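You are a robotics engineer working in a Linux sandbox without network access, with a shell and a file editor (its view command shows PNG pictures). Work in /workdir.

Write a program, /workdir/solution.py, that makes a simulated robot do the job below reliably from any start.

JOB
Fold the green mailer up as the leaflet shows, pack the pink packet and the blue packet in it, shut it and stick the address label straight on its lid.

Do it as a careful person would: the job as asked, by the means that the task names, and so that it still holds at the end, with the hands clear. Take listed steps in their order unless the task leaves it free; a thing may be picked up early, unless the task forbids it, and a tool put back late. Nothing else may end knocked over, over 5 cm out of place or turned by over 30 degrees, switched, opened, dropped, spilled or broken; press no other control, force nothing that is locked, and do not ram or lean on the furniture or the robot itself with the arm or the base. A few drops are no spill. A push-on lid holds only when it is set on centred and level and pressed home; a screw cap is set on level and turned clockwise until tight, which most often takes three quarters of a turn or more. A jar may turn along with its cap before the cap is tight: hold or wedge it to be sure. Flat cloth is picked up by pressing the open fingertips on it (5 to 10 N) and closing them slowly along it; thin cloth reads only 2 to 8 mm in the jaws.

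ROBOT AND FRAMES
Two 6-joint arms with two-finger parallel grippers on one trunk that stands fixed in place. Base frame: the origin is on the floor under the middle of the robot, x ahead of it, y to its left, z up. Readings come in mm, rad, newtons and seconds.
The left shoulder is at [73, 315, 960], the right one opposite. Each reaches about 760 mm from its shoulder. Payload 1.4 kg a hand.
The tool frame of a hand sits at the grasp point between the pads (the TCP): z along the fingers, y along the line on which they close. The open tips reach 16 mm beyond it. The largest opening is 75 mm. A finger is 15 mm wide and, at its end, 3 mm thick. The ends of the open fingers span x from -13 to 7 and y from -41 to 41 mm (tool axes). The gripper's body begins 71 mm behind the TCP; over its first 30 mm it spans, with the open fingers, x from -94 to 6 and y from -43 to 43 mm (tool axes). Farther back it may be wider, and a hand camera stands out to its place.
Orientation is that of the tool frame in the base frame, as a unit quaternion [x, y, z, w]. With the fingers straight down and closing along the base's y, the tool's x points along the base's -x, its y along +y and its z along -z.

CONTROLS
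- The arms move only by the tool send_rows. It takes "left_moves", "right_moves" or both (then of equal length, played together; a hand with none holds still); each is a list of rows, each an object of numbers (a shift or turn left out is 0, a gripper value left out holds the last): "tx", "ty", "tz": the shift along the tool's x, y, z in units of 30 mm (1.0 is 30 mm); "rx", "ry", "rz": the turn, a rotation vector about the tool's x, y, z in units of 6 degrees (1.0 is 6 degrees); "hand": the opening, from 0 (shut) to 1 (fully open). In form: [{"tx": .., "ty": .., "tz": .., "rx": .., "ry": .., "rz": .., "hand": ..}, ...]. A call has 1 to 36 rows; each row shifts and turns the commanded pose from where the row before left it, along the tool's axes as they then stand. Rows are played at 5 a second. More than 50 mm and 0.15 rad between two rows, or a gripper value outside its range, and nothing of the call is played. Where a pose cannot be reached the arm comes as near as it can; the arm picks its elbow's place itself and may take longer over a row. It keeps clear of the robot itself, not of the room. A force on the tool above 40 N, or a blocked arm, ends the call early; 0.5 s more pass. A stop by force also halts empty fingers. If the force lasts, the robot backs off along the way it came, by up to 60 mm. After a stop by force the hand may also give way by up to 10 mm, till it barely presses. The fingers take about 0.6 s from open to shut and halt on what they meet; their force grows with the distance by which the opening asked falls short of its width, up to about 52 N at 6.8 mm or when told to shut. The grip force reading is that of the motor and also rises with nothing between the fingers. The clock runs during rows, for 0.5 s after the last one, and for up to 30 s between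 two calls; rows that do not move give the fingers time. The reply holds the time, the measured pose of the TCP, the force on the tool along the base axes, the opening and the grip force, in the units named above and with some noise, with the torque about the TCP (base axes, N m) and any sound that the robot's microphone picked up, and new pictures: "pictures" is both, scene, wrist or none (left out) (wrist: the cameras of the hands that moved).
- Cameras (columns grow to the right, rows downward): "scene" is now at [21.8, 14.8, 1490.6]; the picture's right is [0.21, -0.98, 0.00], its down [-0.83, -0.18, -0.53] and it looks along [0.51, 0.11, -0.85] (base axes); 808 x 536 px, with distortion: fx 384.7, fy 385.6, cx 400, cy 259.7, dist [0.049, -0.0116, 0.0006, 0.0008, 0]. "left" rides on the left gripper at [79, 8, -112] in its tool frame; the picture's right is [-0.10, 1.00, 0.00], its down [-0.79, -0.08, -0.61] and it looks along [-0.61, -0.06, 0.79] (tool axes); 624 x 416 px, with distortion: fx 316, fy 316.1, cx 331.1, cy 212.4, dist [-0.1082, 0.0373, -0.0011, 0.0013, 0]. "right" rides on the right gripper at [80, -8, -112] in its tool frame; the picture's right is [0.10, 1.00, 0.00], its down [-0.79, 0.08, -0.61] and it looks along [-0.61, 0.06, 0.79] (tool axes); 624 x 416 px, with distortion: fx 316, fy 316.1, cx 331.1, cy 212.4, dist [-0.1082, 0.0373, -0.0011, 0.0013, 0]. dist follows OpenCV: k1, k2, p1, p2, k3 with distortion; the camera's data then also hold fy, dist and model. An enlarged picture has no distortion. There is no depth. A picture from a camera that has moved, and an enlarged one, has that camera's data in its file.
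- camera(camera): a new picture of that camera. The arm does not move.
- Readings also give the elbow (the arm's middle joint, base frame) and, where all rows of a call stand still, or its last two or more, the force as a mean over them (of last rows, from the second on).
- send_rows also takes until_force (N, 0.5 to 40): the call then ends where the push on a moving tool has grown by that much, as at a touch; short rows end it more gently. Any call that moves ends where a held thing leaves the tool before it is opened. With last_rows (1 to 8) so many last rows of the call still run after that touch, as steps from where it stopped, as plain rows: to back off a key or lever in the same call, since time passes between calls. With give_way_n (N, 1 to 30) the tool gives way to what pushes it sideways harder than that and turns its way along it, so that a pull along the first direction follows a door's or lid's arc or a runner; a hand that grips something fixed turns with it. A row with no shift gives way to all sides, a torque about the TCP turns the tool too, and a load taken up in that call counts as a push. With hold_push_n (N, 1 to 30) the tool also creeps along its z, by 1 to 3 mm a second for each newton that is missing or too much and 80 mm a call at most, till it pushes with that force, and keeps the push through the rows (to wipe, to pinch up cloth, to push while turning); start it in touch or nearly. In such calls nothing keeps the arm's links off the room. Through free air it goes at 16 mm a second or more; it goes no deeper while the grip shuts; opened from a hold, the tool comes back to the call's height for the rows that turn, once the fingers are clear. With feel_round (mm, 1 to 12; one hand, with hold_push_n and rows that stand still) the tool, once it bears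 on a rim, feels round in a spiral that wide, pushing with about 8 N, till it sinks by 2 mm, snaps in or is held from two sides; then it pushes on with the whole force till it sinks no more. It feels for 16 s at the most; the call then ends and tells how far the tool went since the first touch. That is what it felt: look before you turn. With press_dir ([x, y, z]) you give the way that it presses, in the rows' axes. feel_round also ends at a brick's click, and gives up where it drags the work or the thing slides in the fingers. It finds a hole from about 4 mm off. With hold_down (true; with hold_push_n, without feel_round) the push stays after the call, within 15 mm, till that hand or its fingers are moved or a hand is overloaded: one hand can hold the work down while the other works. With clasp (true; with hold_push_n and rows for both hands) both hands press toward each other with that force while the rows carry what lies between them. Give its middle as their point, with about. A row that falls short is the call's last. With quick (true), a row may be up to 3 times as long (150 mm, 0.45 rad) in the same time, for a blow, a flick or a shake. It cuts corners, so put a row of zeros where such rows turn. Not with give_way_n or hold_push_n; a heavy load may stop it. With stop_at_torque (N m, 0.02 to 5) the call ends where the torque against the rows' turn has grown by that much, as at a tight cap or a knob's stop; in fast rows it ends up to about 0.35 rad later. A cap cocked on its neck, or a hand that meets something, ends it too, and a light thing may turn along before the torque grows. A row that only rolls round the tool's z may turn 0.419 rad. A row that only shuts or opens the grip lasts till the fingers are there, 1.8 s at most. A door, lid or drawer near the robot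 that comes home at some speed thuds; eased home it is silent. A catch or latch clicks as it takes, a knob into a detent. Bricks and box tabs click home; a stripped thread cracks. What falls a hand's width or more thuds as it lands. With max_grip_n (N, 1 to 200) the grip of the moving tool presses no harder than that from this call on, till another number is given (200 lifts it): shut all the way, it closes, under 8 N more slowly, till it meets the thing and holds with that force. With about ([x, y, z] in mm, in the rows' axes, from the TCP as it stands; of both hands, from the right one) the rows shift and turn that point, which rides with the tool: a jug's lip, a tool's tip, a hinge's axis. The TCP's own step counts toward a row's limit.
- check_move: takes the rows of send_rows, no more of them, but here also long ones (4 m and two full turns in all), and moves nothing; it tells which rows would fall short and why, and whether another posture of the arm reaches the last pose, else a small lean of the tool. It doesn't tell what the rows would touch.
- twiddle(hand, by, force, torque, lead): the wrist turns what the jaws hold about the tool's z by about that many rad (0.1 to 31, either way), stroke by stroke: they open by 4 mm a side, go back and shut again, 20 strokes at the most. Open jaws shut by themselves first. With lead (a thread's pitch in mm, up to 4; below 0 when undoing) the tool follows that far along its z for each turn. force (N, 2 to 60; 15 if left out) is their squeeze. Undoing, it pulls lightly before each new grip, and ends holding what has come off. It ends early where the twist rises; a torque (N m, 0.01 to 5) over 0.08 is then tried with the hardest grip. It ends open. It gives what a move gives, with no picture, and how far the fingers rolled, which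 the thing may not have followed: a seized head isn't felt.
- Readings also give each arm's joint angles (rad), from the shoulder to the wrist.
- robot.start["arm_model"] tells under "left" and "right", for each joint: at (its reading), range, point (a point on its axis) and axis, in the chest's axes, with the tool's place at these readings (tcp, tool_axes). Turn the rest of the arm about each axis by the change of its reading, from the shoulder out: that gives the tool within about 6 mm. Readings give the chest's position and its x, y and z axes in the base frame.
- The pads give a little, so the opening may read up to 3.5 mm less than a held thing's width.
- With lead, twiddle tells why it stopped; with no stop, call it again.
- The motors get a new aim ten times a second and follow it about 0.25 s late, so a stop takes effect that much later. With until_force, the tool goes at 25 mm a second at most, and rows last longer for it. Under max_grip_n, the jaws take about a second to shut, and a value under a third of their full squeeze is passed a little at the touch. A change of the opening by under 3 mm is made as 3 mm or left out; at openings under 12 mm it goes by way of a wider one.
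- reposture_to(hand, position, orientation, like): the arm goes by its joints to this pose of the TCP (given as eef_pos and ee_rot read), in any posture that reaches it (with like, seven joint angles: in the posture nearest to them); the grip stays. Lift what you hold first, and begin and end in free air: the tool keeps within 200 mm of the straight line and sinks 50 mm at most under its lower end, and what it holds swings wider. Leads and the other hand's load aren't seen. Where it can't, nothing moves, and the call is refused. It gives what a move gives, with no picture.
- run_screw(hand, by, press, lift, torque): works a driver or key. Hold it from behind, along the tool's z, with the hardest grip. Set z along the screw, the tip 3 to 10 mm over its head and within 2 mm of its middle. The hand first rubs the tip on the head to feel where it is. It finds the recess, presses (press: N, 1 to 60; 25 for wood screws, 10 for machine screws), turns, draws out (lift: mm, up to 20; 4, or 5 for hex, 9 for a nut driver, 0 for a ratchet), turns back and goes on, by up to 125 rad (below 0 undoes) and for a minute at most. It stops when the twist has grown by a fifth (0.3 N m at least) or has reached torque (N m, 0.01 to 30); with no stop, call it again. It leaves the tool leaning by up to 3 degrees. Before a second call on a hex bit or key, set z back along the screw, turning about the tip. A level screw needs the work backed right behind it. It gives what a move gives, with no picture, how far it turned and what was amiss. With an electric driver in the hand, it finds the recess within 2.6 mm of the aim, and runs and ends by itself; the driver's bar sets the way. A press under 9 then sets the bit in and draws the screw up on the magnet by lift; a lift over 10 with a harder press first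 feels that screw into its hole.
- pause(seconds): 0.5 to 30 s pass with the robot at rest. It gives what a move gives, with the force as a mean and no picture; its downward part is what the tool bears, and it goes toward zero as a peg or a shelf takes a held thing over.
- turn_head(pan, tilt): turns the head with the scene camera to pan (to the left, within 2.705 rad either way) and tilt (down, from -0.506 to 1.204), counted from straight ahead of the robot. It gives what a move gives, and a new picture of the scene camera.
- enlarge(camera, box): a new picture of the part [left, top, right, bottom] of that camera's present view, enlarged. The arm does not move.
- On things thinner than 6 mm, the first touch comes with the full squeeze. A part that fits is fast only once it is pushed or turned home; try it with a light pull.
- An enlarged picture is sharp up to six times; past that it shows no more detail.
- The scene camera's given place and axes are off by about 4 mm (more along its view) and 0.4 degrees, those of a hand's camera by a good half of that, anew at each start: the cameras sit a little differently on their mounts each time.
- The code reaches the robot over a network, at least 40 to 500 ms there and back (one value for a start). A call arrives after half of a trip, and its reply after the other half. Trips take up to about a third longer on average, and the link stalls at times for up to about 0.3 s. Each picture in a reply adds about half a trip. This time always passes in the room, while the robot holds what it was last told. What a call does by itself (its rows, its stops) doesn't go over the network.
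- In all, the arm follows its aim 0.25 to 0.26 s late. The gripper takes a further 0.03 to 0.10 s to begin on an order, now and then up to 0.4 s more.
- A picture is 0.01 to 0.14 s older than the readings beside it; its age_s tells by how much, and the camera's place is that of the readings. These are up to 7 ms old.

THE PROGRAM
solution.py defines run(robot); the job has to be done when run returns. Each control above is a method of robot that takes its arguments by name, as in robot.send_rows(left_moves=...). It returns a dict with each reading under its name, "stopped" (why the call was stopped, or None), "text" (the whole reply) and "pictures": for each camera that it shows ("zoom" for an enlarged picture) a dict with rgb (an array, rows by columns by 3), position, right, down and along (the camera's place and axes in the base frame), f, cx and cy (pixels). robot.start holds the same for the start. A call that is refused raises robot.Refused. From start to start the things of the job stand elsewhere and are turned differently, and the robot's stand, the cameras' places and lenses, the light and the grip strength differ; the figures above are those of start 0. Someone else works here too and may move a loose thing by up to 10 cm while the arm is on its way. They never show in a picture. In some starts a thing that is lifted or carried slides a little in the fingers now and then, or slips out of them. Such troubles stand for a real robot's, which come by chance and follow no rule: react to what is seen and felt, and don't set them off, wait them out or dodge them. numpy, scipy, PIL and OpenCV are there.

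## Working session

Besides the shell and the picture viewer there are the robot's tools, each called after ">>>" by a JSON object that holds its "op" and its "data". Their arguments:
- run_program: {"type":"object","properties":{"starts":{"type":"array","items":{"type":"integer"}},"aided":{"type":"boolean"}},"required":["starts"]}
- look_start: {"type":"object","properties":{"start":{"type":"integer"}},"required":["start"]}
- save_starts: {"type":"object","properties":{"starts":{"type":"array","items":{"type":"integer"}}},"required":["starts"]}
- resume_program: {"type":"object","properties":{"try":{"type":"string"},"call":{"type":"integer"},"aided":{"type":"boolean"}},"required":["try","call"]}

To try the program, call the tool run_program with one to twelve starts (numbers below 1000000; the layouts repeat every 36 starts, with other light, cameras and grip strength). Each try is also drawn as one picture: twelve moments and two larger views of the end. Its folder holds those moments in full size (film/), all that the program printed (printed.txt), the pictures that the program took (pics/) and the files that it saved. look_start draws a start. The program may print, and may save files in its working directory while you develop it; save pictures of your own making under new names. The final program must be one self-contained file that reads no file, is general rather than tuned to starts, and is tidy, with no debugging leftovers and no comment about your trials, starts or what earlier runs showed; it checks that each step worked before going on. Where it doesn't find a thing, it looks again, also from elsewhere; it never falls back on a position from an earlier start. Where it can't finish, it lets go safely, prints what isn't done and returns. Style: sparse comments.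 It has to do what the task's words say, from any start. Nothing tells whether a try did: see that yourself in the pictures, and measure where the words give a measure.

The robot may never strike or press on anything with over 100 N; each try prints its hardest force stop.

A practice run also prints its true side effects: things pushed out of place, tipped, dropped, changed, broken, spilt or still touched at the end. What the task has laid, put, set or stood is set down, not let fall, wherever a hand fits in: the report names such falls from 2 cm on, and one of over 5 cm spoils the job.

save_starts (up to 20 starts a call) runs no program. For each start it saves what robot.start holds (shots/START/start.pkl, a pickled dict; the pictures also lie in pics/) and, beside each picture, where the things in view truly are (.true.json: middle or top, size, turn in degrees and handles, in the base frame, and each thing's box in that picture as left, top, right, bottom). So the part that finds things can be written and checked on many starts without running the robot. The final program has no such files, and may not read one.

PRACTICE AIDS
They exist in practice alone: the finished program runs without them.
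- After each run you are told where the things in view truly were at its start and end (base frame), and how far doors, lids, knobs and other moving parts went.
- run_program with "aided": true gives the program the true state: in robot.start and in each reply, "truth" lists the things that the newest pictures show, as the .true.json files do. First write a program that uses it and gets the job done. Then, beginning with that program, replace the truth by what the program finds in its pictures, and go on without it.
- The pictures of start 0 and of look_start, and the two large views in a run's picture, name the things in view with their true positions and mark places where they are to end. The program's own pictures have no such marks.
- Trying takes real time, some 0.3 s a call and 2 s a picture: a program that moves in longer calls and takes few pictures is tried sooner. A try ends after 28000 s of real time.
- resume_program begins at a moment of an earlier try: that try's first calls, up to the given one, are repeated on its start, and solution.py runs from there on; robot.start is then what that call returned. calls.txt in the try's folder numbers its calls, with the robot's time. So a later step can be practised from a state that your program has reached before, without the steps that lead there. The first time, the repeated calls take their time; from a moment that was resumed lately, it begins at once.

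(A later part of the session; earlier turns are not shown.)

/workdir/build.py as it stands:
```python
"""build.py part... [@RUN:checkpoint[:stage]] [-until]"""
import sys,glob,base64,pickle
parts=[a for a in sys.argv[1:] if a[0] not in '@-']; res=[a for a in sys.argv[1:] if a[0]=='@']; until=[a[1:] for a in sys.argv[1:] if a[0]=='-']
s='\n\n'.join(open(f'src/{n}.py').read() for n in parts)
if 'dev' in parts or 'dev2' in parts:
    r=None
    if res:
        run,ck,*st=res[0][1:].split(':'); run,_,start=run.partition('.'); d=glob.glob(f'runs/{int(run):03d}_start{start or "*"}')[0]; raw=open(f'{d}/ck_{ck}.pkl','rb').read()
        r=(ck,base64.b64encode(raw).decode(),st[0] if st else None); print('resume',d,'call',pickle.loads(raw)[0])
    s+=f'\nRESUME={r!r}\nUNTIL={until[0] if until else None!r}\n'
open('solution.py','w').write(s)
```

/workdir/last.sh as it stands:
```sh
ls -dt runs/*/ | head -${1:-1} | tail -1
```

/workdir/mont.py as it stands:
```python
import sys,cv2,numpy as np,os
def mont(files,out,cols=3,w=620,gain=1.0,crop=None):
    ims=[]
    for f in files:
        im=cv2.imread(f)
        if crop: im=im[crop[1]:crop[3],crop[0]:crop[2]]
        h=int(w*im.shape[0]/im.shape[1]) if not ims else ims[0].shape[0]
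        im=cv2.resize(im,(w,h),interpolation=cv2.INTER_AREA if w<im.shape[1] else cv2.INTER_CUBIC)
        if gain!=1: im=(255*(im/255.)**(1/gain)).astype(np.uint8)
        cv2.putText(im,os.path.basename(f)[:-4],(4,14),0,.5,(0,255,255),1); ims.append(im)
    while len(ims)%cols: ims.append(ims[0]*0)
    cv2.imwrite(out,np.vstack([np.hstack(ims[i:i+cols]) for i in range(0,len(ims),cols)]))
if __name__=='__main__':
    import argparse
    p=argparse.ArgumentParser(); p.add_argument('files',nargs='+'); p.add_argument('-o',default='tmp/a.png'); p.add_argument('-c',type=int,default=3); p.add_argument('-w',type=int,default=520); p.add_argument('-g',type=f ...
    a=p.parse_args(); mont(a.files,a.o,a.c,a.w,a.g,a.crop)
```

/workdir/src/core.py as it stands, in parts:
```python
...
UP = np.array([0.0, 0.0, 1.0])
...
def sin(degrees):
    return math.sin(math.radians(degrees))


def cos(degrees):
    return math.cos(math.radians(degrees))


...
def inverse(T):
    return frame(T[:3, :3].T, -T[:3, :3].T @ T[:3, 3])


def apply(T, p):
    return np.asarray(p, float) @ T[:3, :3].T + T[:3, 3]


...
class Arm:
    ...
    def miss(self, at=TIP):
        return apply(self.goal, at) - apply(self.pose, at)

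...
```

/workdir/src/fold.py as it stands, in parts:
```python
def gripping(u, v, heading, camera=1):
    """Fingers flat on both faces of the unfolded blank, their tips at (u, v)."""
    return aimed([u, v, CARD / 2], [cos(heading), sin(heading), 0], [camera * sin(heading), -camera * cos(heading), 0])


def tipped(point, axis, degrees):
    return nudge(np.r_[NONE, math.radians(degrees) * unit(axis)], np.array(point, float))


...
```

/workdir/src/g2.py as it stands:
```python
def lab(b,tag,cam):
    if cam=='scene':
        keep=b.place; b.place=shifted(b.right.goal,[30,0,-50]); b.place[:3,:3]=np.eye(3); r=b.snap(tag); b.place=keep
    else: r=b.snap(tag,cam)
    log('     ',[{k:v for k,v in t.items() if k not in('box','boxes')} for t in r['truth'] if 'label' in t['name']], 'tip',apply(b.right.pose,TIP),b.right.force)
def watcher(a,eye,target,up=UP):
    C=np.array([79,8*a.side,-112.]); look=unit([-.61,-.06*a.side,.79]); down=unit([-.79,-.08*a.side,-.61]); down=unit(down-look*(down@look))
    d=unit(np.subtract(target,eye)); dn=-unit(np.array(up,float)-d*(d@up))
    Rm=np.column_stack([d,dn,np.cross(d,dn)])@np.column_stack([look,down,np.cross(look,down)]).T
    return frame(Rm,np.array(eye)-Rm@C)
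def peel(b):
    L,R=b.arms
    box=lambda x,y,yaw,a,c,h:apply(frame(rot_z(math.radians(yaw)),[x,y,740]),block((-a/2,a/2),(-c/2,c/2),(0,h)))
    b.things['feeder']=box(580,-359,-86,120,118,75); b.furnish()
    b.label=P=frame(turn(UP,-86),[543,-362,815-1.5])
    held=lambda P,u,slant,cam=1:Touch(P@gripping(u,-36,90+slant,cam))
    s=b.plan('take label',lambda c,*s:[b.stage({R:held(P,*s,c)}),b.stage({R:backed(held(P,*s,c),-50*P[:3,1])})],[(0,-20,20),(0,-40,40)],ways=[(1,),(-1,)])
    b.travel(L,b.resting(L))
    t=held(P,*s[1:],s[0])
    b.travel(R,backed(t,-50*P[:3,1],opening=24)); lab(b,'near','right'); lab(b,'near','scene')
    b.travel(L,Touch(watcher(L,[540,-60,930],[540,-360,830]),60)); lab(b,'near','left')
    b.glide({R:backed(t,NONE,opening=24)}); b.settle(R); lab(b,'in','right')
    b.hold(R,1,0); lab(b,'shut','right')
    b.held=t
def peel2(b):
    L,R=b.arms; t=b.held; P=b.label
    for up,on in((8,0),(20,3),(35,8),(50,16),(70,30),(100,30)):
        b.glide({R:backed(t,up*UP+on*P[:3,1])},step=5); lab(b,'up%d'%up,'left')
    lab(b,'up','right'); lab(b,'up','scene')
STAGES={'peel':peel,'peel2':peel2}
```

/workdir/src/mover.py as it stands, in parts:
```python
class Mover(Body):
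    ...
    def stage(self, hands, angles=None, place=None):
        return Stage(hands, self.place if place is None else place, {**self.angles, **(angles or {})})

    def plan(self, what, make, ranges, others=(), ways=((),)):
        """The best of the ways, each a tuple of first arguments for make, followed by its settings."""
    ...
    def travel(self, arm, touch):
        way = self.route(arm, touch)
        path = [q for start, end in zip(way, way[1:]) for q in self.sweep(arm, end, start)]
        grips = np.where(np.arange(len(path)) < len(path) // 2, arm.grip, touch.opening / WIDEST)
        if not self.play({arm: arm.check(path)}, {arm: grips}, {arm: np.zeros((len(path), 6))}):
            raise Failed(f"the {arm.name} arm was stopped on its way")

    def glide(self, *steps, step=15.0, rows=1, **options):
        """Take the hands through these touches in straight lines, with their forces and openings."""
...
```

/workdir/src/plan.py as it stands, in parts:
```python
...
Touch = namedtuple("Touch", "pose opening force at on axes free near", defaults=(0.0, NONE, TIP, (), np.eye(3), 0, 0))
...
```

```bash
cd /workdir && python3 - <<'E'
s=open('src/g2.py').read()
s=s.replace("Touch(P@gripping(u,-36,90+slant,cam))","Touch(P@tipped([0,-38,1.5],[-1,0,0],30)@gripping(u,-35,90+slant,cam))").replace("-50*P","-30*P")
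open('src/g2.py','w').write(s)
E
python3 build.py core blank shape plan mover fold lid dev2 cal25 g1 g2 @61:shut:peel && python3 dry.py label
```

```text
resume runs/061_start25 call 512
plan take label [1. 0. 0.] {}
      [] tip [ 477.9 -365.6  813.5] [ 0.2  0.4 -0.4]
      [] tip [ 477.9 -365.6  813.5] [ 0.2  0.4 -0.4]Traceback (most recent call last):
  File "/workdir/dry.py", line 43, in <module>
    try: G['run'](Fake())
         ~~~~~~~~^^^^^^^^
  File "/workdir/solution.py", line 1297, in run
    def run(robot): staged(robot,None,STAGES,fix)
                    ~~~~~~^^^^^^^^^^^^^^^^^^^^^^^
  File "/workdir/solution.py", line 1263, in staged
    try: stages[n](b)
         ~~~~~~~~~^^^
  File "/workdir/solution.py", line 1320, in peel
    b.travel(L,Touch(watcher(L,[540,-60,930],[540,-360,830]),60)); lab(b,'near','left')
    ~~~~~~~~^^^^^^^^^^^^^^^^^^^^^^^^^^^^^^^^^^^^^^^^^^^^^^^^^^^^^
  File "/workdir/solution.py", line 684, in travel
    if not self.play({arm: arm.check(path)}, {arm: grips}, {arm: np.zeros((len(path), 6))}):
                           ~~~~~~~~~^^^^^^
  File "/workdir/solution.py", line 211, in check
    raise Failed(f"the {self.name} arm does not reach (joints {np.round(worst, 2).tolist()})")
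sol.Failed: the left arm does not reach (joints [0.64, 1.93, 0.25, -1.15, 0.74, -2.56])
```

```bash
cd /workdir && python3 - <<'E'
s=open('src/g2.py').read()
s=s.replace("b.travel(L,Touch(watcher(L,[540,-60,930],[540,-360,830]),60))","""W=lambda x,y,z,r:Touch(watcher(L,[x,y,z],[540,-360,800],[sin(r),0,cos(r)]),72)
    w=b.plan('watch',lambda *w:[b.stage({L:W(*w),R:t})],[(520,440,560),(-90,-130,60),(900,860,1050),(90,0,200)]); b.travel(L,W(*w))""")
open('src/g2.py','w').write(s)
E
python3 build.py core blank shape plan mover fold lid dev2 cal25 g1 g2 @61:shut:peel && python3 dry.py label | grep -v tip
```

```text
resume runs/061_start25 call 512
plan take label [1. 0. 0.] {}
plan watch [521.5 -79.2 905.5  94.6] {}
== peel2 16 s
== end 25 s
```

>>> {"op": "resume_program", "data": {"try": "runs/061_start25", "call": 512, "aided": true}}

```text
start 25: the program ran to its end; ended at 872 s after 25 calls; force stops 0; side effects: order label is still touched; picture: runs/062_start25/film.png
truly, at the start (base frame, mm): green mailer middle [390.0, -9.0, 742.0], turned -90.0 degrees; pink packet middle [367.0, 291.0, 749.0], turned -114.0 degrees; green mailer inside top [394.0, -9.0, 743.0], turned -90.0 degrees; blue packet middle [596.0, 221.0, 749.0], turned 99.0 degrees; address label middle [543.0, -362.0, 815.0], turned -86.0 degrees; green mailer right front ear middle [301.0, -120.0, 742.0], turned to -0.0 degrees (shut 90.0, open 0.0); green mailer right outer wall middle [390.0, -129.0, 742.0], turned to 0.0 degrees (shut 90.0, open 0.0); green mailer right wall top middle [390.0, -163.0, 742.0], turned to -0.0 degrees (shut 90.0, open 0.0); green mailer right inner wall middle [390.0, -198.0, 742.0], turned to -0.0 degrees (shut 90.0, open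 0.0); green mailer front wall middle [300.0, -9.0, 742.0], turned to -0.0 degrees (shut 90.0, open 0.0); green mailer left front ear middle [301.0, 102.0, 742.0], turned to 0.0 degrees (shut 90.0, open 0.0); green mailer right back ear middle [479.0, -120.0, 742.0], turned to -0.0 degrees (shut 90.0, open 0.0); green mailer left wall top middle [390.0, 146.0, 742.0], turned to -0.0 degrees (shut 90.0, open 0.0); green mailer left outer wall middle [390.0, 111.0, 742.0], turned to 0.0 degrees (shut 90.0, open 0.0); green mailer left inner wall middle [390.0, 181.0, 742.0], turned to -0.0 degrees (shut 90.0, open 0.0); green mailer back wall middle [481.0, -8.0, 742.0], turned to -0.1 degrees (shut 90.0, open 0.0)
truly, at the end (base frame, mm): pink packet middle [367.0, 291.0, 749.0], turned -114.0 degrees; blue packet middle [595.0, 222.0, 749.0], turned 98.0 degrees; address label middle [521.0, -360.0, 827.0], turned -85.0 degrees; label feeder middle [555.0, -356.0, 778.0], turned -85.0 degrees; green mailer right outer wall middle [417.0, -59.0, 773.0], turned to 89.6 degrees (shut 90.0, open 0.0); teal swab middle [544.0, -564.0, 755.0], turned 1.0 degrees; oil stained swab middle [544.0, -589.0, 755.0], turned 1.0 degrees; teal swab middle [544.0, -614.0, 755.0], turned 1.0 degrees; swab rest middle [544.0, -614.0, 747.0], turned -89.0 degrees; green mailer lid middle [384.0, 24.0, 802.0], turned to 91.5 degrees (shut 90.0, open 0.0); teal swab middle [545.0, -639.0, 755.0], turned 1.0 degrees; green mailer front wall middle [328.0, 1.0, 773.0], turned to 89.4 degrees (shut 90.0, open 0.0); teal swab middle [545.0, -664.0, 755.0], turned 1.0 degrees; teal swab middle [546.0, -689.0, 755.0], turned 1.0 degrees; green mailer left wall top middle [352.0, 102.0,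 805.0], turned to 89.5 degrees (shut 90.0, open 0.0); green mailer left outer wall middle [351.0, 105.0, 773.0], turned to 89.6 degrees (shut 90.0, open 0.0)
truly, parts that move: green mailer right front ear turns from 90 (shut) to 0 (open) degrees: -0 at the start, -0 to -0 on the way, -0 at the end; green mailer right outer wall turns from 90 (shut) to 0 (open) degrees: 0 at the start, 0 to 89.6 on the way, 89.6 at the end; green mailer right wall top turns from 90 (shut) to 0 (open) degrees: -0 at the start, -0 to 92.8 on the way, 92.7 at the end; green mailer right inner wall turns from 90 (shut) to 0 (open) degrees: -0 at the start, -0 to 86.6 on the way, 86.6 at the end; green mailer front wall turns from 90 (shut) to 0 (open) degrees: -0 at the start, -0 to 90.5 on the way, 89.4 at the end; green mailer left front ear turns from 90 (shut) to 0 (open) degrees: 0 at the start, 0 to 0 on the way, 0 at the end; green mailer right back ear turns from 90 (shut) to 0 (open) degrees: -0 at the start, -0 to -0 on the way, -0 at the end; green mailer left wall top turns from 90 (shut) to 0 (open) degrees: -0 at the start, -0 to 89.6 on the way, 89.5 at the end
```

```bash
cd /workdir && d=$(sh last.sh); cut -c1-260 $d/log.txt | sed 's/green.*open/ open/'; python3 mont.py $(ls $d/s0*.png | head -13) -c 4 -w 440
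```

```text
plan take label [1. 0. 0.] {}
* near t 851.1  open [0.0, 24.1]
      [{'name': 'address label', 'centre': [543.0, -362.0, 815.0], 'size': [100.0, 92.0, 0.0], 'yaw': -86.0, 'tilt': 0, 'foot_top_z': [814.0, 816.0]}, {'name': 'label feeder', 'centre': [580.0, -359.0, 777.0], 'size': [120.0, 118.0, 75.0], 'yaw': -86.0, 'tilt'
* near t 851.1  open [0.0, 24.1]
      [{'name': 'address label', 'centre': [543.0, -362.0, 815.0], 'size': [100.0, 92.0, 0.0], 'yaw': -86.0, 'tilt': 0, 'foot_top_z': [814.0, 816.0]}, {'name': 'label feeder', 'centre': [580.0, -359.0, 777.0], 'size': [120.0, 118.0, 75.0], 'yaw': -86.0, 'tilt'
plan watch [521.5 -79.2 905.5  94.6] {}
* near t 857.1  open [72.0, 24.1]
      [{'name': 'address label', 'centre': [543.0, -362.0, 815.0], 'size': [100.0, 92.0, 0.0], 'yaw': -86.0, 'tilt': 0, 'foot_top_z': [814.0, 816.0]}, {'name': 'label feeder', 'centre': [580.0, -359.0, 777.0], 'size': [120.0, 118.0, 75.0], 'yaw': -86.0, 'tilt'
* in t 859.5  open [72.0, 24.1]
      [{'name': 'address label', 'centre': [543.0, -362.0, 815.0], 'size': [100.0, 92.0, 0.0], 'yaw': -86.0, 'tilt': 0, 'foot_top_z': [814.0, 816.0]}, {'name': 'label feeder', 'centre': [580.0, -359.0, 777.0], 'size': [120.0, 118.0, 75.0], 'yaw': -86.0, 'tilt'
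* shut t 860.7  open [72.0, 0.3]
      [{'name': 'address label', 'centre': [544.0, -362.0, 822.0], 'size': [100.0, 92.0, 0.0], 'yaw': -86.0, 'tilt': 0, 'foot_top_z': [814.0, 830.0]}, {'name': 'label feeder', 'centre': [580.0, -359.0, 777.0], 'size': [120.0, 118.0, 75.0], 'yaw': -86.0, 'tilt'
== ck peel2 call 523 t 860.7 real 159
* up8 t 862.0  open [72.0, 0.3]
      [{'name': 'address label', 'centre': [544.0, -362.0, 822.0], 'size': [100.0, 92.0, 0.0], 'yaw': -86.0, 'tilt': 0, 'foot_top_z': [814.0, 831.0]}, {'name': 'label feeder', 'centre': [580.0, -359.0, 777.0], 'size': [120.0, 118.0, 75.0], 'yaw': -86.0, 'tilt'
* up20 t 863.4  open [72.0, 0.3]
      [{'name': 'address label', 'centre': [545.0, -362.0, 823.0], 'size': [100.0, 92.0, 0.0], 'yaw': -86.0, 'tilt': 0, 'foot_top_z': [814.0, 832.0]}, {'name': 'label feeder', 'centre': [580.0, -359.0, 777.0], 'size': [120.0, 118.0, 75.0], 'yaw': -86.0, 'tilt'
* up35 t 865.1  open [72.0, 0.3]
      [{'name': 'address label', 'centre': [544.0, -362.0, 824.0], 'size': [100.0, 92.0, 0.0], 'yaw': -86.0, 'tilt': 0, 'foot_top_z': [814.0, 833.0]}, {'name': 'label feeder', 'centre': [579.0, -359.0, 777.0], 'size': [120.0, 118.0, 75.0], 'yaw': -86.0, 'tilt'
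* up50 t 866.8  open [72.0, 0.3]
      [{'name': 'address label', 'centre': [541.0, -362.0, 824.0], 'size': [100.0, 92.0, 0.0], 'yaw': -85.0, 'tilt': 0, 'foot_top_z': [814.0, 834.0]}, {'name': 'label feeder', 'centre': [576.0, -359.0, 777.0], 'size': [120.0, 118.0, 75.0], 'yaw': -85.0, 'tilt'
* up70 t 868.6  open [72.0, 0.3]
      [{'name': 'address label', 'centre': [540.0, -362.0, 825.0], 'size': [100.0, 92.0, 0.0], 'yaw': -85.0, 'tilt': 0, 'foot_top_z': [814.0, 836.0]}, {'name': 'label feeder', 'centre': [575.0, -359.0, 777.0], 'size': [120.0, 118.0, 75.0], 'yaw': -85.0, 'tilt'
* up100 t 870.9  open [72.0, 0.3]
      [{'name': 'address label', 'centre': [521.0, -360.0, 827.0], 'size': [100.0, 92.0, 0.0], 'yaw': -85.0, 'tilt': 0, 'foot_top_z': [814.0, 839.0]}, {'name': 'label feeder', 'centre': [555.0, -356.0, 778.0], 'size': [120.0, 118.0, 75.0], 'yaw': -85.0, 'tilt'
* up t 870.9  open [72.0, 0.3]
      [{'name': 'address label', 'centre': [521.0, -360.0, 827.0], 'size': [100.0, 92.0, 0.0], 'yaw': -85.0, 'tilt': 0, 'foot_top_z': [814.0, 839.0]}, {'name': 'label feeder', 'centre': [555.0, -356.0, 778.0], 'size': [120.0, 118.0, 75.0], 'yaw': -85.0, 'tilt'
* up t 870.9  open [72.0, 0.3]
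      [{'name': 'address label', 'centre': [521.0, -360.0, 827.0], 'size': [100.0, 92.0, 0.0], 'yaw': -85.0, 'tilt': 0, 'foot_top_z': [814.0, 839.0]}, {'name': 'label feeder', 'centre': [555.0, -356.0, 778.0], 'size': [120.0, 118.0, 75.0], 'yaw': -85.0, 'tilt'
== ck end call 537 t 870.9 real 195
```

View /workdir/tmp/a.png

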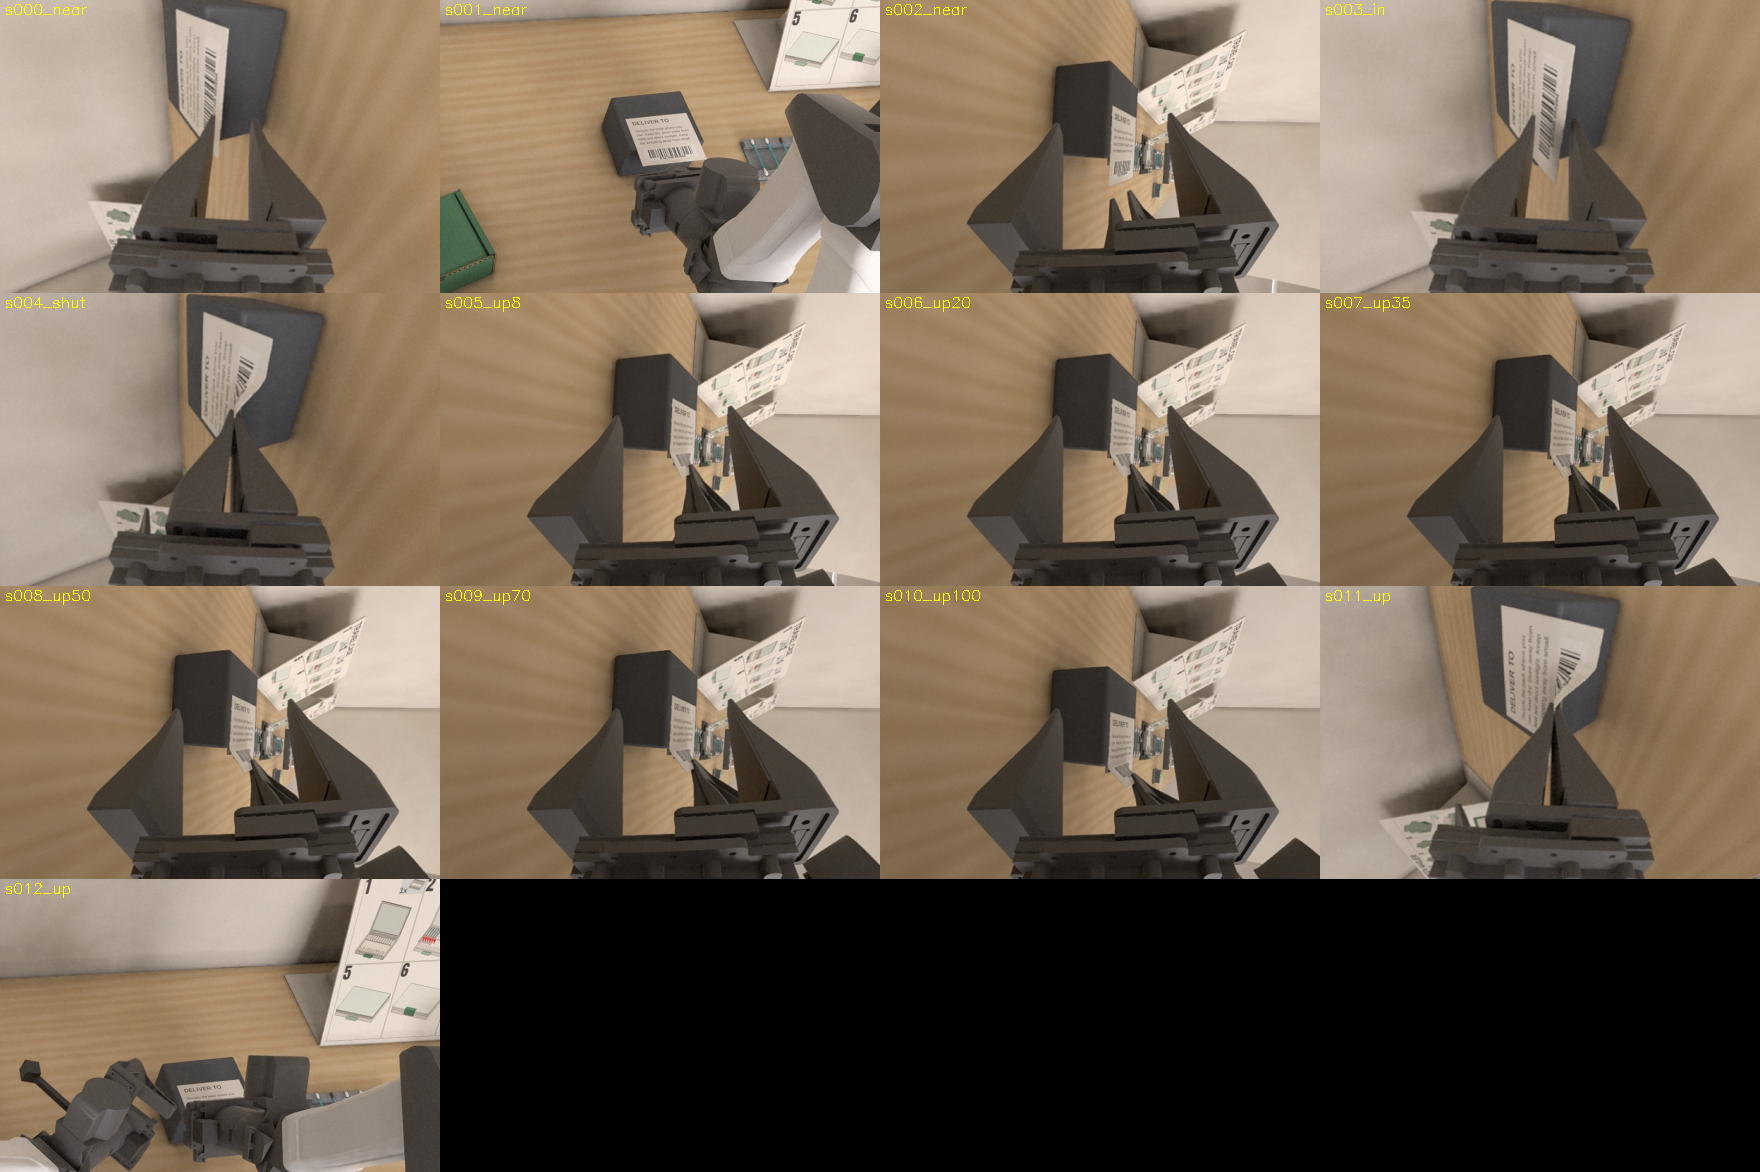

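```bash
cd /workdir && d=$(sh last.sh); sed 's/green.*open/ open/; s/\[{.*}\]//' $d/log.txt | paste - - | cut -c1-200 | tail -11; python3 - <<'E'
import cv2,glob,numpy as np
d=sorted(glob.glob('/workdir/runs/062*'))[0]
a=[cv2.resize(cv2.imread(f'{d}/{n}')[y:y+160,x:x+200],None,fx=3,fy=3,interpolation=cv2.INTER_CUBIC) for n,x,y in(('s002_near.png',230,130),('s005_up8.png',230,130),('s010_up100.png',230,150))]
cv2.imwrite('/workdir/tmp/a.png',np.hstack(a))
E
```

```text
* in t 859.5  open [72.0, 24.1]	       tip [ 507.3 -365.4  812.7] [-0.3 -0.3 -0.9]
* shut t 860.7  open [72.0, 0.3]	       tip [ 508.6 -364.5  821.4] [-3.7  0.7  2.9]
== ck peel2 call 523 t 860.7 real 159	* up8 t 862.0  open [72.0, 0.3]
       tip [ 508.7 -365.6  823.9] [ 2.6 -0.3 -4.6]	* up20 t 863.4  open [72.0, 0.3]
       tip [ 509.6 -363.9  825.8] [ 6.5 -0.8 -6.8]	* up35 t 865.1  open [72.0, 0.3]
       tip [ 509.4 -364.   827.9] [  8.6  -1.1 -10.6]	* up50 t 866.8  open [72.0, 0.3]
       tip [ 507.3 -363.5  829.7] [  8.2  -1.4 -11.5]	* up70 t 868.6  open [72.0, 0.3]
       tip [ 508.1 -363.   831.8] [  4.3  -0.7 -12.9]	* up100 t 870.9  open [72.0, 0.3]
       tip [ 490.3 -360.7  835.3] [  2.8  -0.5 -14.4]	* up t 870.9  open [72.0, 0.3]
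       tip [ 490.3 -360.7  835.3] [  2.8  -0.5 -14.4]	* up t 870.9  open [72.0, 0.3]
       tip [ 490.3 -360.7  835.3] [  2.8  -0.5 -14.4]	== ck end call 537 t 870.9 real 195
```

View /workdir/tmp/a.png

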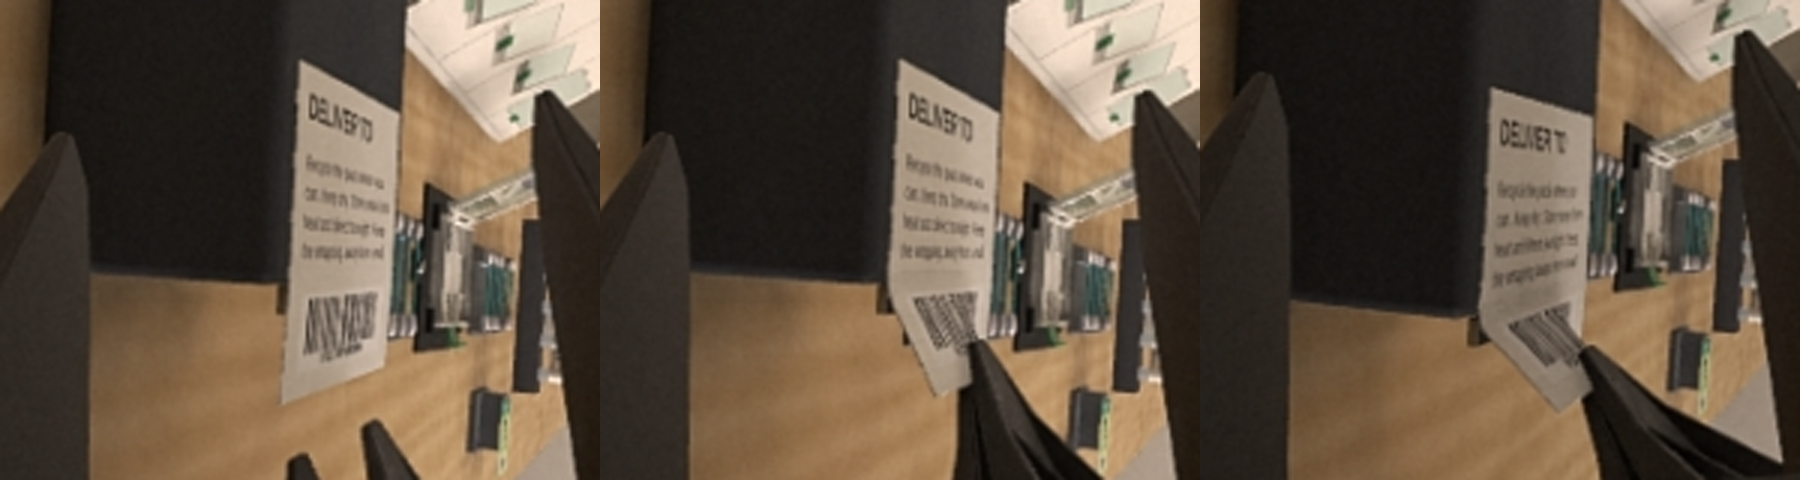

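```bash
cd /workdir && python3 - <<'E'
s=open('src/g2.py').read()
s=s.replace("""[{k:v for k,v in t.items() if k not in('box','boxes')} for t in r['truth'] if 'label' in t['name']]""","""[(t['centre'],t['yaw'],t['tilt'],t['foot_top_z']) for t in r['truth'] if 'label' in t['name']]""")
s=s[:s.index('def peel2')]+'''def peel2(b):
    L,R=b.arms; P=b.label
    def held(dip,force):
        T=P@tipped([0,-15.3,1.5],[-1,0,0],dip)@gripping(0,-35,90,1)
        return Touch(T,0,force,apply(inverse(T)@P,[0,-15.3,1.5]))
    def go(dip,way,f):
        t=held(dip,f*(UP*sin(way)-P[:3,1]*cos(way))); b.glide({R:t},rows=3); lab(b,'d%d_w%d_f%d'%(dip,way,f),'left')
        return np.linalg.norm(R.miss(t.at))>14
    for a in ((30,0,3),(30,0,6),(30,0,9),(30,0,0),(60,60,2),(60,60,5),(75,75,2),(75,75,5),(90,90,2),(90,90,5),(90,90,8),(105,105,3),(105,105,7),(120,120,3),(120,120,7)):
        if go(*a): break
    b.glide({R:Touch(R.pose)},rows=3); lab(b,'end','left')
STAGES={'peel':peel,'peel2':peel2}
'''
open('src/g2.py','w').write(s)
E
python3 build.py core blank shape plan mover fold lid dev2 cal25 g1 g2 @62:peel2 && python3 dry.py label | grep -v tip
```

```text
resume runs/062_start25 call 523Traceback (most recent call last):
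  File "/workdir/dry.py", line 43, in <module>
    try: G['run'](Fake())
         ~~~~~~~~^^^^^^^^
  File "/workdir/solution.py", line 1297, in run
    def run(robot): staged(robot,None,STAGES,fix)
                    ~~~~~~^^^^^^^^^^^^^^^^^^^^^^^
  File "/workdir/solution.py", line 1263, in staged
    try: stages[n](b)
         ~~~~~~~~~^^^
  File "/workdir/solution.py", line 1334, in peel2
    if go(*a): break
       ~~^^^^
  File "/workdir/solution.py", line 1331, in go
    t=held(dip,f*(UP*sin(way)-P[:3,1]*cos(way))); b.glide({R:t},rows=3); lab(b,'d%d_w%d_f%d'%(dip,way,f),'left')
                                                  ~~~~~~~^^^^^^^^^^^^^^
  File "/workdir/solution.py", line 700, in glide
    paths[arm] += arm.check([arm.solve(blend(T, touch.pose, s))])
                  ~~~~~~~~~^^^^^^^^^^^^^^^^^^^^^^^^^^^^^^^^^^^^^^
  File "/workdir/solution.py", line 211, in check
    raise Failed(f"the {self.name} arm does not reach (joints {np.round(worst, 2).tolist()})")
sol.Failed: the right arm does not reach (joints [-0.04, 1.27, 0.35, 1.71, 1.56, -1.72])
```

>>> {"op": "resume_program", "data": {"try": "runs/062_start25", "call": 523, "aided": true}}

```text
start 25: the program ran to its end; ended at 878 s after 23 calls; force stops 0; side effects: order label is still touched; picture: runs/063_start25/film.png
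truly, at the start (base frame, mm): green mailer middle [390.0, -9.0, 742.0], turned -90.0 degrees; pink packet middle [367.0, 291.0, 749.0], turned -114.0 degrees; green mailer inside top [394.0, -9.0, 743.0], turned -90.0 degrees; blue packet middle [596.0, 221.0, 749.0], turned 99.0 degrees; address label middle [543.0, -362.0, 815.0], turned -86.0 degrees; green mailer right front ear middle [301.0, -120.0, 742.0], turned to -0.0 degrees (shut 90.0, open 0.0); green mailer right outer wall middle [390.0, -129.0, 742.0], turned to 0.0 degrees (shut 90.0, open 0.0); green mailer right wall top middle [390.0, -163.0, 742.0], turned to -0.0 degrees (shut 90.0, open 0.0); green mailer right inner wall middle [390.0, -198.0, 742.0], turned to -0.0 degrees (shut 90.0, open 0.0); green mailer front wall middle [300.0, -9.0, 742.0], turned to -0.0 degrees (shut 90.0, open 0.0); green mailer left front ear middle [301.0, 102.0, 742.0], turned to 0.0 degrees (shut 90.0, open 0.0); green mailer right back ear middle [479.0, -120.0, 742.0], turned to -0.0 degrees (shut 90.0, open 0.0); green mailer left wall top middle [390.0, 146.0, 742.0], turned to -0.0 degrees (shut 90.0, open 0.0); green mailer left outer wall middle [390.0, 111.0, 742.0], turned to 0.0 degrees (shut 90.0, open 0.0); green mailer left inner wall middle [390.0, 181.0, 742.0], turned to -0.0 degrees (shut 90.0, open 0.0); green mailer back wall middle [481.0, -8.0, 742.0], turned to -0.1 degrees (shut 90.0, open 0.0)
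truly, at the end (base frame, mm): green mailer middle [384.0, 23.0, 741.0], turned -68.0 degrees; pink packet middle [367.0, 291.0, 749.0], turned -114.0 degrees; blue packet middle [595.0, 222.0, 749.0], turned 98.0 degrees; address label middle [543.0, -362.0, 830.0], turned -86.0 degrees; label feeder middle [580.0, -359.0, 777.0], turned -86.0 degrees; green mailer right wall top middle [415.0, -56.0, 804.0], turned to 92.7 degrees (shut 90.0, open 0.0); green mailer right outer wall middle [417.0, -59.0, 773.0], turned to 89.6 degrees (shut 90.0, open 0.0); green mailer right inner wall middle [414.0, -52.0, 773.0], turned to 86.6 degrees (shut 90.0, open 0.0); swab rest middle [544.0, -614.0, 747.0], turned -89.0 degrees; green mailer lid middle [384.0, 24.0, 802.0], turned to 91.5 degrees (shut 90.0, open 0.0); green mailer back wall middle [438.0, 45.0, 773.0], turned to 90.8 degrees (shut 90.0, open 0.0); teal swab middle [545.0, -639.0, 755.0], turned 1.0 degrees; green mailer tuck flap middle [331.0, 2.0, 772.0], turned to 88.1 degrees (shut 90.0, open 0.0); green mailer front wall middle [328.0, 1.0, 773.0], turned to 89.4 degrees (shut 90.0, open 0.0); teal swab middle [545.0, -664.0, 755.0], turned 1.0 degrees; teal swab middle [546.0, -689.0, 755.0], turned 1.0 degrees
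truly, parts that move: green mailer right front ear turns from 90 (shut) to 0 (open) degrees: -0 at the start, -0 to -0 on the way, -0 at the end; green mailer right outer wall turns from 90 (shut) to 0 (open) degrees: 0 at the start, 0 to 89.6 on the way, 89.6 at the end; green mailer right wall top turns from 90 (shut) to 0 (open) degrees: -0 at the start, -0 to 92.7 on the way, 92.7 at the end; green mailer right inner wall turns from 90 (shut) to 0 (open) degrees: -0 at the start, -0 to 86.6 on the way, 86.6 at the end; green mailer front wall turns from 90 (shut) to 0 (open) degrees: -0 at the start, -0 to 89.4 on the way, 89.4 at the end; green mailer left front ear turns from 90 (shut) to 0 (open) degrees: 0 at the start, 0 to 0 on the way, 0 at the end; green mailer right back ear turns from 90 (shut) to 0 (open) degrees: -0 at the start, -0 to -0 on the way, -0 at the end; green mailer left wall top turns from 90 (shut) to 0 (open) degrees: -0 at the start, -0 to 89.5 on the way, 89.5 at the end
```

```bash
cd /workdir && d=$(sh last.sh); sed 's/green.*open/ open/; s/\.0\([],)]\)/\1/g' $d/log.txt | paste - - | cut -c1-220; python3 mont.py $(ls $d/s0*.png | tail -4) -c 4 -w 440
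```

```text
* d30_w0_f3 t 862.2  open [72, 0.3]	      [([544, -362, 823], -86, 0, [814, 831]), ([580, -359, 777], -86, 0, [740, 815])] tip [ 509.6 -364.7  824.8] [ 1.5 -0.2 -2. ]
* d30_w0_f6 t 863.6  open [72, 0.3]	      [([545, -362, 823], -86, 0, [814, 831]), ([580, -359, 777], -86, 0, [740, 815])] tip [ 509.2 -366.2  824.6] [ 5.3 -1.5 -1.7]
* d30_w0_f9 t 865.1  open [72, 0.3]	      [([545, -362, 823], -86, 0, [814, 831]), ([580, -359, 777], -86, 0, [740, 815])] tip [ 509.4 -367.3  824.4] [ 5.3 -1.   1.9]
* d30_w0_f0 t 866.6  open [72, 0.3]	      [([545, -362, 823], -86, 0, [814, 831]), ([580, -359, 777], -86, 0, [740, 815])] tip [ 508.9 -364.   823.7] [-3.4 -1.4  1.9]
* d60_w60_f2 t 869.0  open [72, 0.3]	      [([545, -362, 828], -86, 0, [814, 842]), ([580, -359, 777], -86, 0, [740, 815])] tip [ 515.  -364.7  832.4] [-3.  -0.2 -0.2]
* d60_w60_f5 t 870.5  open [72, 0.3]	      [([545, -362, 828], -86, 0, [814, 843]), ([580, -359, 777], -86, 0, [740, 815])] tip [ 515.5 -365.6  834. ] [-1.4  1.2 -1.7]
* d75_w75_f2 t 872.0  open [72, 0]	      [([545, -362, 830], -86, 0, [814, 845]), ([580, -359, 777], -86, 0, [740, 815])] tip [ 520.1 -364.   836.1] [-4.8  0.5 -0.2]
* d75_w75_f5 t 873.5  open [72, 0]	      [([543, -362, 830], -86, 0, [814, 846]), ([580, -359, 777], -86, 0, [740, 815])] tip [ 519.6 -363.8  837.2] [-4.5 -0.4 -3.9]
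* d90_w90_f2 t 875.0  open [72, 0]	      [([543, -362, 830], -86, 0, [814, 846]), ([580, -359, 777], -86, 0, [740, 815])] tip [ 525.2 -363.4  838.3] [-6.3 -0.6 -2.3]
* d90_w90_f5 t 876.4  open [72, 0]	      [([543, -362, 830], -86, 0, [814, 846]), ([580, -359, 777], -86, 0, [740, 815])] tip [ 526.  -364.3  841. ] [ 1.6  0.2 -2. ]
* d90_w90_f8 t 877.9  open [72, 0]	      [([543, -362, 830], -86, 0, [814, 846]), ([580, -359, 777], -86, 0, [740, 815])] tip [ 525.7 -364.9  841.6] [-3.5  1.1 -2.5]
FAILED the right arm does not reach (joints [-0.04, 1.27, 0.35, 1.71, 1.56, -1.72])	* failed t 877.9  open [72, 0]
== ck end call 546 t 877.9 real 68	
```

```bash
cd /workdir && python3 - <<'E'
import re
s=open('src/g2.py').read()
s=re.sub(r"for a in \(\(30,0,3\).*:\n","for a in ((60,60,2),(85,90,5),(85,90,10),(85,90,13),(85,90,16),(85,90,19),(85,120,12),(85,120,16),(60,60,0),(25,0,0),(25,-10,9),(25,-10,12),(25,-10,15),(25,-10,18),(25,-25,21),(25,-25,25)):\n",s)
open('src/g2.py','w').write(s)
E
python3 build.py core blank shape plan mover fold lid dev2 cal25 g1 g2 @62:peel2 && python3 dry.py label | grep -v tip
```

```text
resume runs/062_start25 call 523
== end 28 s
```

>>> {"op": "resume_program", "data": {"try": "runs/062_start25", "call": 523, "aided": true}}

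```text
start 25: the program ran to its end; ended at 873 s after 14 calls; force stops 0; side effects: order label is still touched; picture: runs/064_start25/film.png
truly, at the start (base frame, mm): green mailer middle [390.0, -9.0, 742.0], turned -90.0 degrees; pink packet middle [367.0, 291.0, 749.0], turned -114.0 degrees; green mailer inside top [394.0, -9.0, 743.0], turned -90.0 degrees; blue packet middle [596.0, 221.0, 749.0], turned 99.0 degrees; address label middle [543.0, -362.0, 815.0], turned -86.0 degrees; green mailer right front ear middle [301.0, -120.0, 742.0], turned to -0.0 degrees (shut 90.0, open 0.0); green mailer right outer wall middle [390.0, -129.0, 742.0], turned to 0.0 degrees (shut 90.0, open 0.0); green mailer right wall top middle [390.0, -163.0, 742.0], turned to -0.0 degrees (shut 90.0, open 0.0); green mailer right inner wall middle [390.0, -198.0, 742.0], turned to -0.0 degrees (shut 90.0, open 0.0); green mailer front wall middle [300.0, -9.0, 742.0], turned to -0.0 degrees (shut 90.0, open 0.0); green mailer left front ear middle [301.0, 102.0, 742.0], turned to 0.0 degrees (shut 90.0, open 0.0); green mailer right back ear middle [479.0, -120.0, 742.0], turned to -0.0 degrees (shut 90.0, open 0.0); green mailer left wall top middle [390.0, 146.0, 742.0], turned to -0.0 degrees (shut 90.0, open 0.0); green mailer left outer wall middle [390.0, 111.0, 742.0], turned to 0.0 degrees (shut 90.0, open 0.0); green mailer left inner wall middle [390.0, 181.0, 742.0], turned to -0.0 degrees (shut 90.0, open 0.0); green mailer back wall middle [481.0, -8.0, 742.0], turned to -0.1 degrees (shut 90.0, open 0.0)
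truly, at the end (base frame, mm): pink packet middle [367.0, 291.0, 749.0], turned -114.0 degrees; blue packet middle [595.0, 222.0, 749.0], turned 98.0 degrees; address label middle [543.0, -362.0, 830.0], turned -86.0 degrees; label feeder middle [579.0, -359.0, 777.0], turned -86.0 degrees; green mailer right outer wall middle [417.0, -59.0, 773.0], turned to 89.6 degrees (shut 90.0, open 0.0); swab rest middle [544.0, -614.0, 747.0], turned -89.0 degrees; green mailer lid middle [384.0, 24.0, 802.0], turned to 91.5 degrees (shut 90.0, open 0.0); teal swab middle [545.0, -639.0, 755.0], turned 1.0 degrees; green mailer front wall middle [328.0, 1.0, 773.0], turned to 89.4 degrees (shut 90.0, open 0.0); teal swab middle [545.0, -664.0, 755.0], turned 1.0 degrees; teal swab middle [546.0, -689.0, 755.0], turned 1.0 degrees; green mailer left wall top middle [352.0, 102.0, 805.0], turned to 89.5 degrees (shut 90.0, open 0.0); green mailer left outer wall middle [351.0, 105.0, 773.0], turned to 89.6 degrees (shut 90.0, open 0.0)
truly, parts that move: green mailer right front ear turns from 90 (shut) to 0 (open) degrees: -0 at the start, -0 to -0 on the way, -0 at the end; green mailer right outer wall turns from 90 (shut) to 0 (open) degrees: 0 at the start, 0 to 89.6 on the way, 89.6 at the end; green mailer right wall top turns from 90 (shut) to 0 (open) degrees: -0 at the start, -0 to -0 on the way, -0 at the end; green mailer right inner wall turns from 90 (shut) to 0 (open) degrees: -0 at the start, -0 to -0 on the way, -0 at the end; green mailer front wall turns from 90 (shut) to 0 (open) degrees: -0 at the start, -0 to 89.4 on the way, 89.4 at the end; green mailer left front ear turns from 90 (shut) to 0 (open) degrees: 0 at the start, 0 to 0 on the way, 0 at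 the end; green mailer right back ear turns from 90 (shut) to 0 (open) degrees: -0 at the start, -0 to -0 on the way, -0 at the end; green mailer left wall top turns from 90 (shut) to 0 (open) degrees: -0 at the start, -0 to 89.5 on the way, 89.5 at the end
```

```bash
cd /workdir && d=$(sh last.sh); sed 's/green.*open/ open/; s/\.0\([],)]\)/\1/g' $d/log.txt | paste - - | cut -c1-220; python3 mont.py $(ls $d/s0*.png | tail -4) -c 4 -w 440
```

```text
* d60_w60_f2 t 863.4 Lo=90 Lt=90 Ro=90 front=89 lid=92 open [72, 0.3]	      [([545, -362, 828], -86, 0, [814, 842]), ([580, -359, 777], -86, 0, [740, 815])] tip [ 515.4 -364.3  832.4] [-3.5  1.3  0. ]
* d85_w90_f5 t 865.2 Lo=90 Lt=90 Ro=90 front=89 lid=92 open [72, 0]	      [([545, -362, 830], -86, 0, [814, 846]), ([580, -359, 777], -86, 0, [740, 815])] tip [ 522.6 -364.4  837.1] [-6.   0.6 -3.7]
* d85_w90_f10 t 866.7 Lo=90 Lt=90 Ro=90 front=89 lid=92 open [72, 0]	      [([543, -362, 830], -86, 0, [814, 846]), ([580, -359, 777], -86, 0, [740, 815])] tip [ 522.6 -365.3  839.8] [-2.  -0.1 -2.7]
* d85_w90_f13 t 868.2 Lo=90 Lt=90 Ro=90 front=89 lid=92 open [72, 0]	      [([543, -362, 830], -86, 0, [814, 846]), ([580, -359, 777], -86, 0, [740, 815])] tip [ 522.8 -365.6  842.2] [-4.9  0.8 -6.5]
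* d85_w90_f16 t 869.6 Lo=90 Lt=90 Ro=90 front=89 lid=92 open [72, 0]	      [([544, -362, 832], -86, 1, [816, 848]), ([580, -359, 778], -86, 1, [740, 817])] tip [ 524.5 -366.6  846.8] [-0.1  1.2 -9.7]
* d85_w90_f19 t 871.1 Lo=90 Lt=90 Ro=90 front=89 lid=92 open [72, 0]	      [([550, -361, 837], -86, 5, [819, 856]), ([583, -359, 783], -86, 5, [740, 825])] tip [ 529.9 -365.6  854.6] [-0.9  0.2 -9.6]
* end t 872.5 Lo=90 Lt=90 Ro=90 front=89 lid=92 open [72, 0]	      [([543, -362, 830], -86, 0, [814, 846]), ([579, -359, 777], -86, 0, [740, 815])] tip [ 523.2 -365.3  844.7] [-2.7 -1.7 -7.5]
== ck end call 537 t 872.5 real 39	
```

```bash
cd /workdir && python3 - <<'E'
import re
s=open('src/g2.py').read()
s=re.sub(r"for a in \(\(60,60,2\).*:\n","for a in ((25,0,0),(25,0,7),(25,0,10),(25,0,12),(25,0,14),(25,-10,17),(25,-10,20),(25,-25,23),(25,-25,27),(25,-40,32)):\n",s)
open('src/g2.py','w').write(s)
E
python3 build.py core blank shape plan mover fold lid dev2 cal25 g1 g2 @62:peel2 && python3 dry.py label | grep -v tip
```

```text
resume runs/062_start25 call 523
== end 18 s
```

>>> {"op": "resume_program", "data": {"try": "runs/062_start25", "call": 523, "aided": true}}

```text
start 25: the program ran to its end; ended at 875 s after 18 calls; force stops 0; side effects: order label is still touched; picture: runs/065_start25/film.png
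truly, at the start (base frame, mm): green mailer middle [390.0, -9.0, 742.0], turned -90.0 degrees; pink packet middle [367.0, 291.0, 749.0], turned -114.0 degrees; green mailer inside top [394.0, -9.0, 743.0], turned -90.0 degrees; blue packet middle [596.0, 221.0, 749.0], turned 99.0 degrees; address label middle [543.0, -362.0, 815.0], turned -86.0 degrees; green mailer right front ear middle [301.0, -120.0, 742.0], turned to -0.0 degrees (shut 90.0, open 0.0); green mailer right outer wall middle [390.0, -129.0, 742.0], turned to 0.0 degrees (shut 90.0, open 0.0); green mailer right wall top middle [390.0, -163.0, 742.0], turned to -0.0 degrees (shut 90.0, open 0.0); green mailer right inner wall middle [390.0, -198.0, 742.0], turned to -0.0 degrees (shut 90.0, open 0.0); green mailer front wall middle [300.0, -9.0, 742.0], turned to -0.0 degrees (shut 90.0, open 0.0); green mailer left front ear middle [301.0, 102.0, 742.0], turned to 0.0 degrees (shut 90.0, open 0.0); green mailer right back ear middle [479.0, -120.0, 742.0], turned to -0.0 degrees (shut 90.0, open 0.0); green mailer left wall top middle [390.0, 146.0, 742.0], turned to -0.0 degrees (shut 90.0, open 0.0); green mailer left outer wall middle [390.0, 111.0, 742.0], turned to 0.0 degrees (shut 90.0, open 0.0); green mailer left inner wall middle [390.0, 181.0, 742.0], turned to -0.0 degrees (shut 90.0, open 0.0); green mailer back wall middle [481.0, -8.0, 742.0], turned to -0.1 degrees (shut 90.0, open 0.0)
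truly, at the end (base frame, mm): green mailer middle [384.0, 23.0, 741.0], turned -68.0 degrees; pink packet middle [367.0, 291.0, 749.0], turned -114.0 degrees; blue packet middle [595.0, 222.0, 749.0], turned 98.0 degrees; address label middle [526.0, -361.0, 822.0], turned -85.0 degrees; label feeder middle [562.0, -358.0, 778.0], turned -85.0 degrees; green mailer right wall top middle [415.0, -56.0, 804.0], turned to 92.7 degrees (shut 90.0, open 0.0); teal swab middle [543.0, -539.0, 755.0], turned 1.0 degrees; green mailer right outer wall middle [417.0, -59.0, 773.0], turned to 89.6 degrees (shut 90.0, open 0.0); green mailer right inner wall middle [414.0, -52.0, 773.0], turned to 86.6 degrees (shut 90.0, open 0.0); swab rest middle [544.0, -614.0, 747.0], turned -89.0 degrees; green mailer lid middle [384.0, 24.0, 802.0], turned to 91.5 degrees (shut 90.0, open 0.0); green mailer back wall middle [438.0, 45.0, 773.0], turned to 90.8 degrees (shut 90.0, open 0.0); teal swab middle [545.0, -639.0, 755.0], turned 1.0 degrees; green mailer tuck flap middle [331.0, 2.0, 772.0], turned to 88.1 degrees (shut 90.0, open 0.0); green mailer front wall middle [328.0, 1.0, 773.0], turned to 89.4 degrees (shut 90.0, open 0.0); teal swab middle [545.0, -664.0, 755.0], turned 1.0 degrees
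truly, parts that move: green mailer right front ear turns from 90 (shut) to 0 (open) degrees: -0 at the start, -0 to -0 on the way, -0 at the end; green mailer right outer wall turns from 90 (shut) to 0 (open) degrees: 0 at the start, 0 to 89.6 on the way, 89.6 at the end; green mailer right wall top turns from 90 (shut) to 0 (open) degrees: -0 at the start, -0 to 92.7 on the way, 92.7 at the end; green mailer right inner wall turns from 90 (shut) to 0 (open) degrees: -0 at the start, -0 to 86.6 on the way, 86.6 at the end; green mailer front wall turns from 90 (shut) to 0 (open) degrees: -0 at the start, -0 to 89.4 on the way, 89.4 at the end; green mailer left front ear turns from 90 (shut) to 0 (open) degrees: 0 at the start, 0 to 0 on the way, 0 at the end; green mailer right back ear turns from 90 (shut) to 0 (open) degrees: -0 at the start, -0 to -0 on the way, -0 at the end; green mailer left wall top turns from 90 (shut) to 0 (open) degrees: -0 at the start, -0 to 89.5 on the way, 89.5 at the end
```

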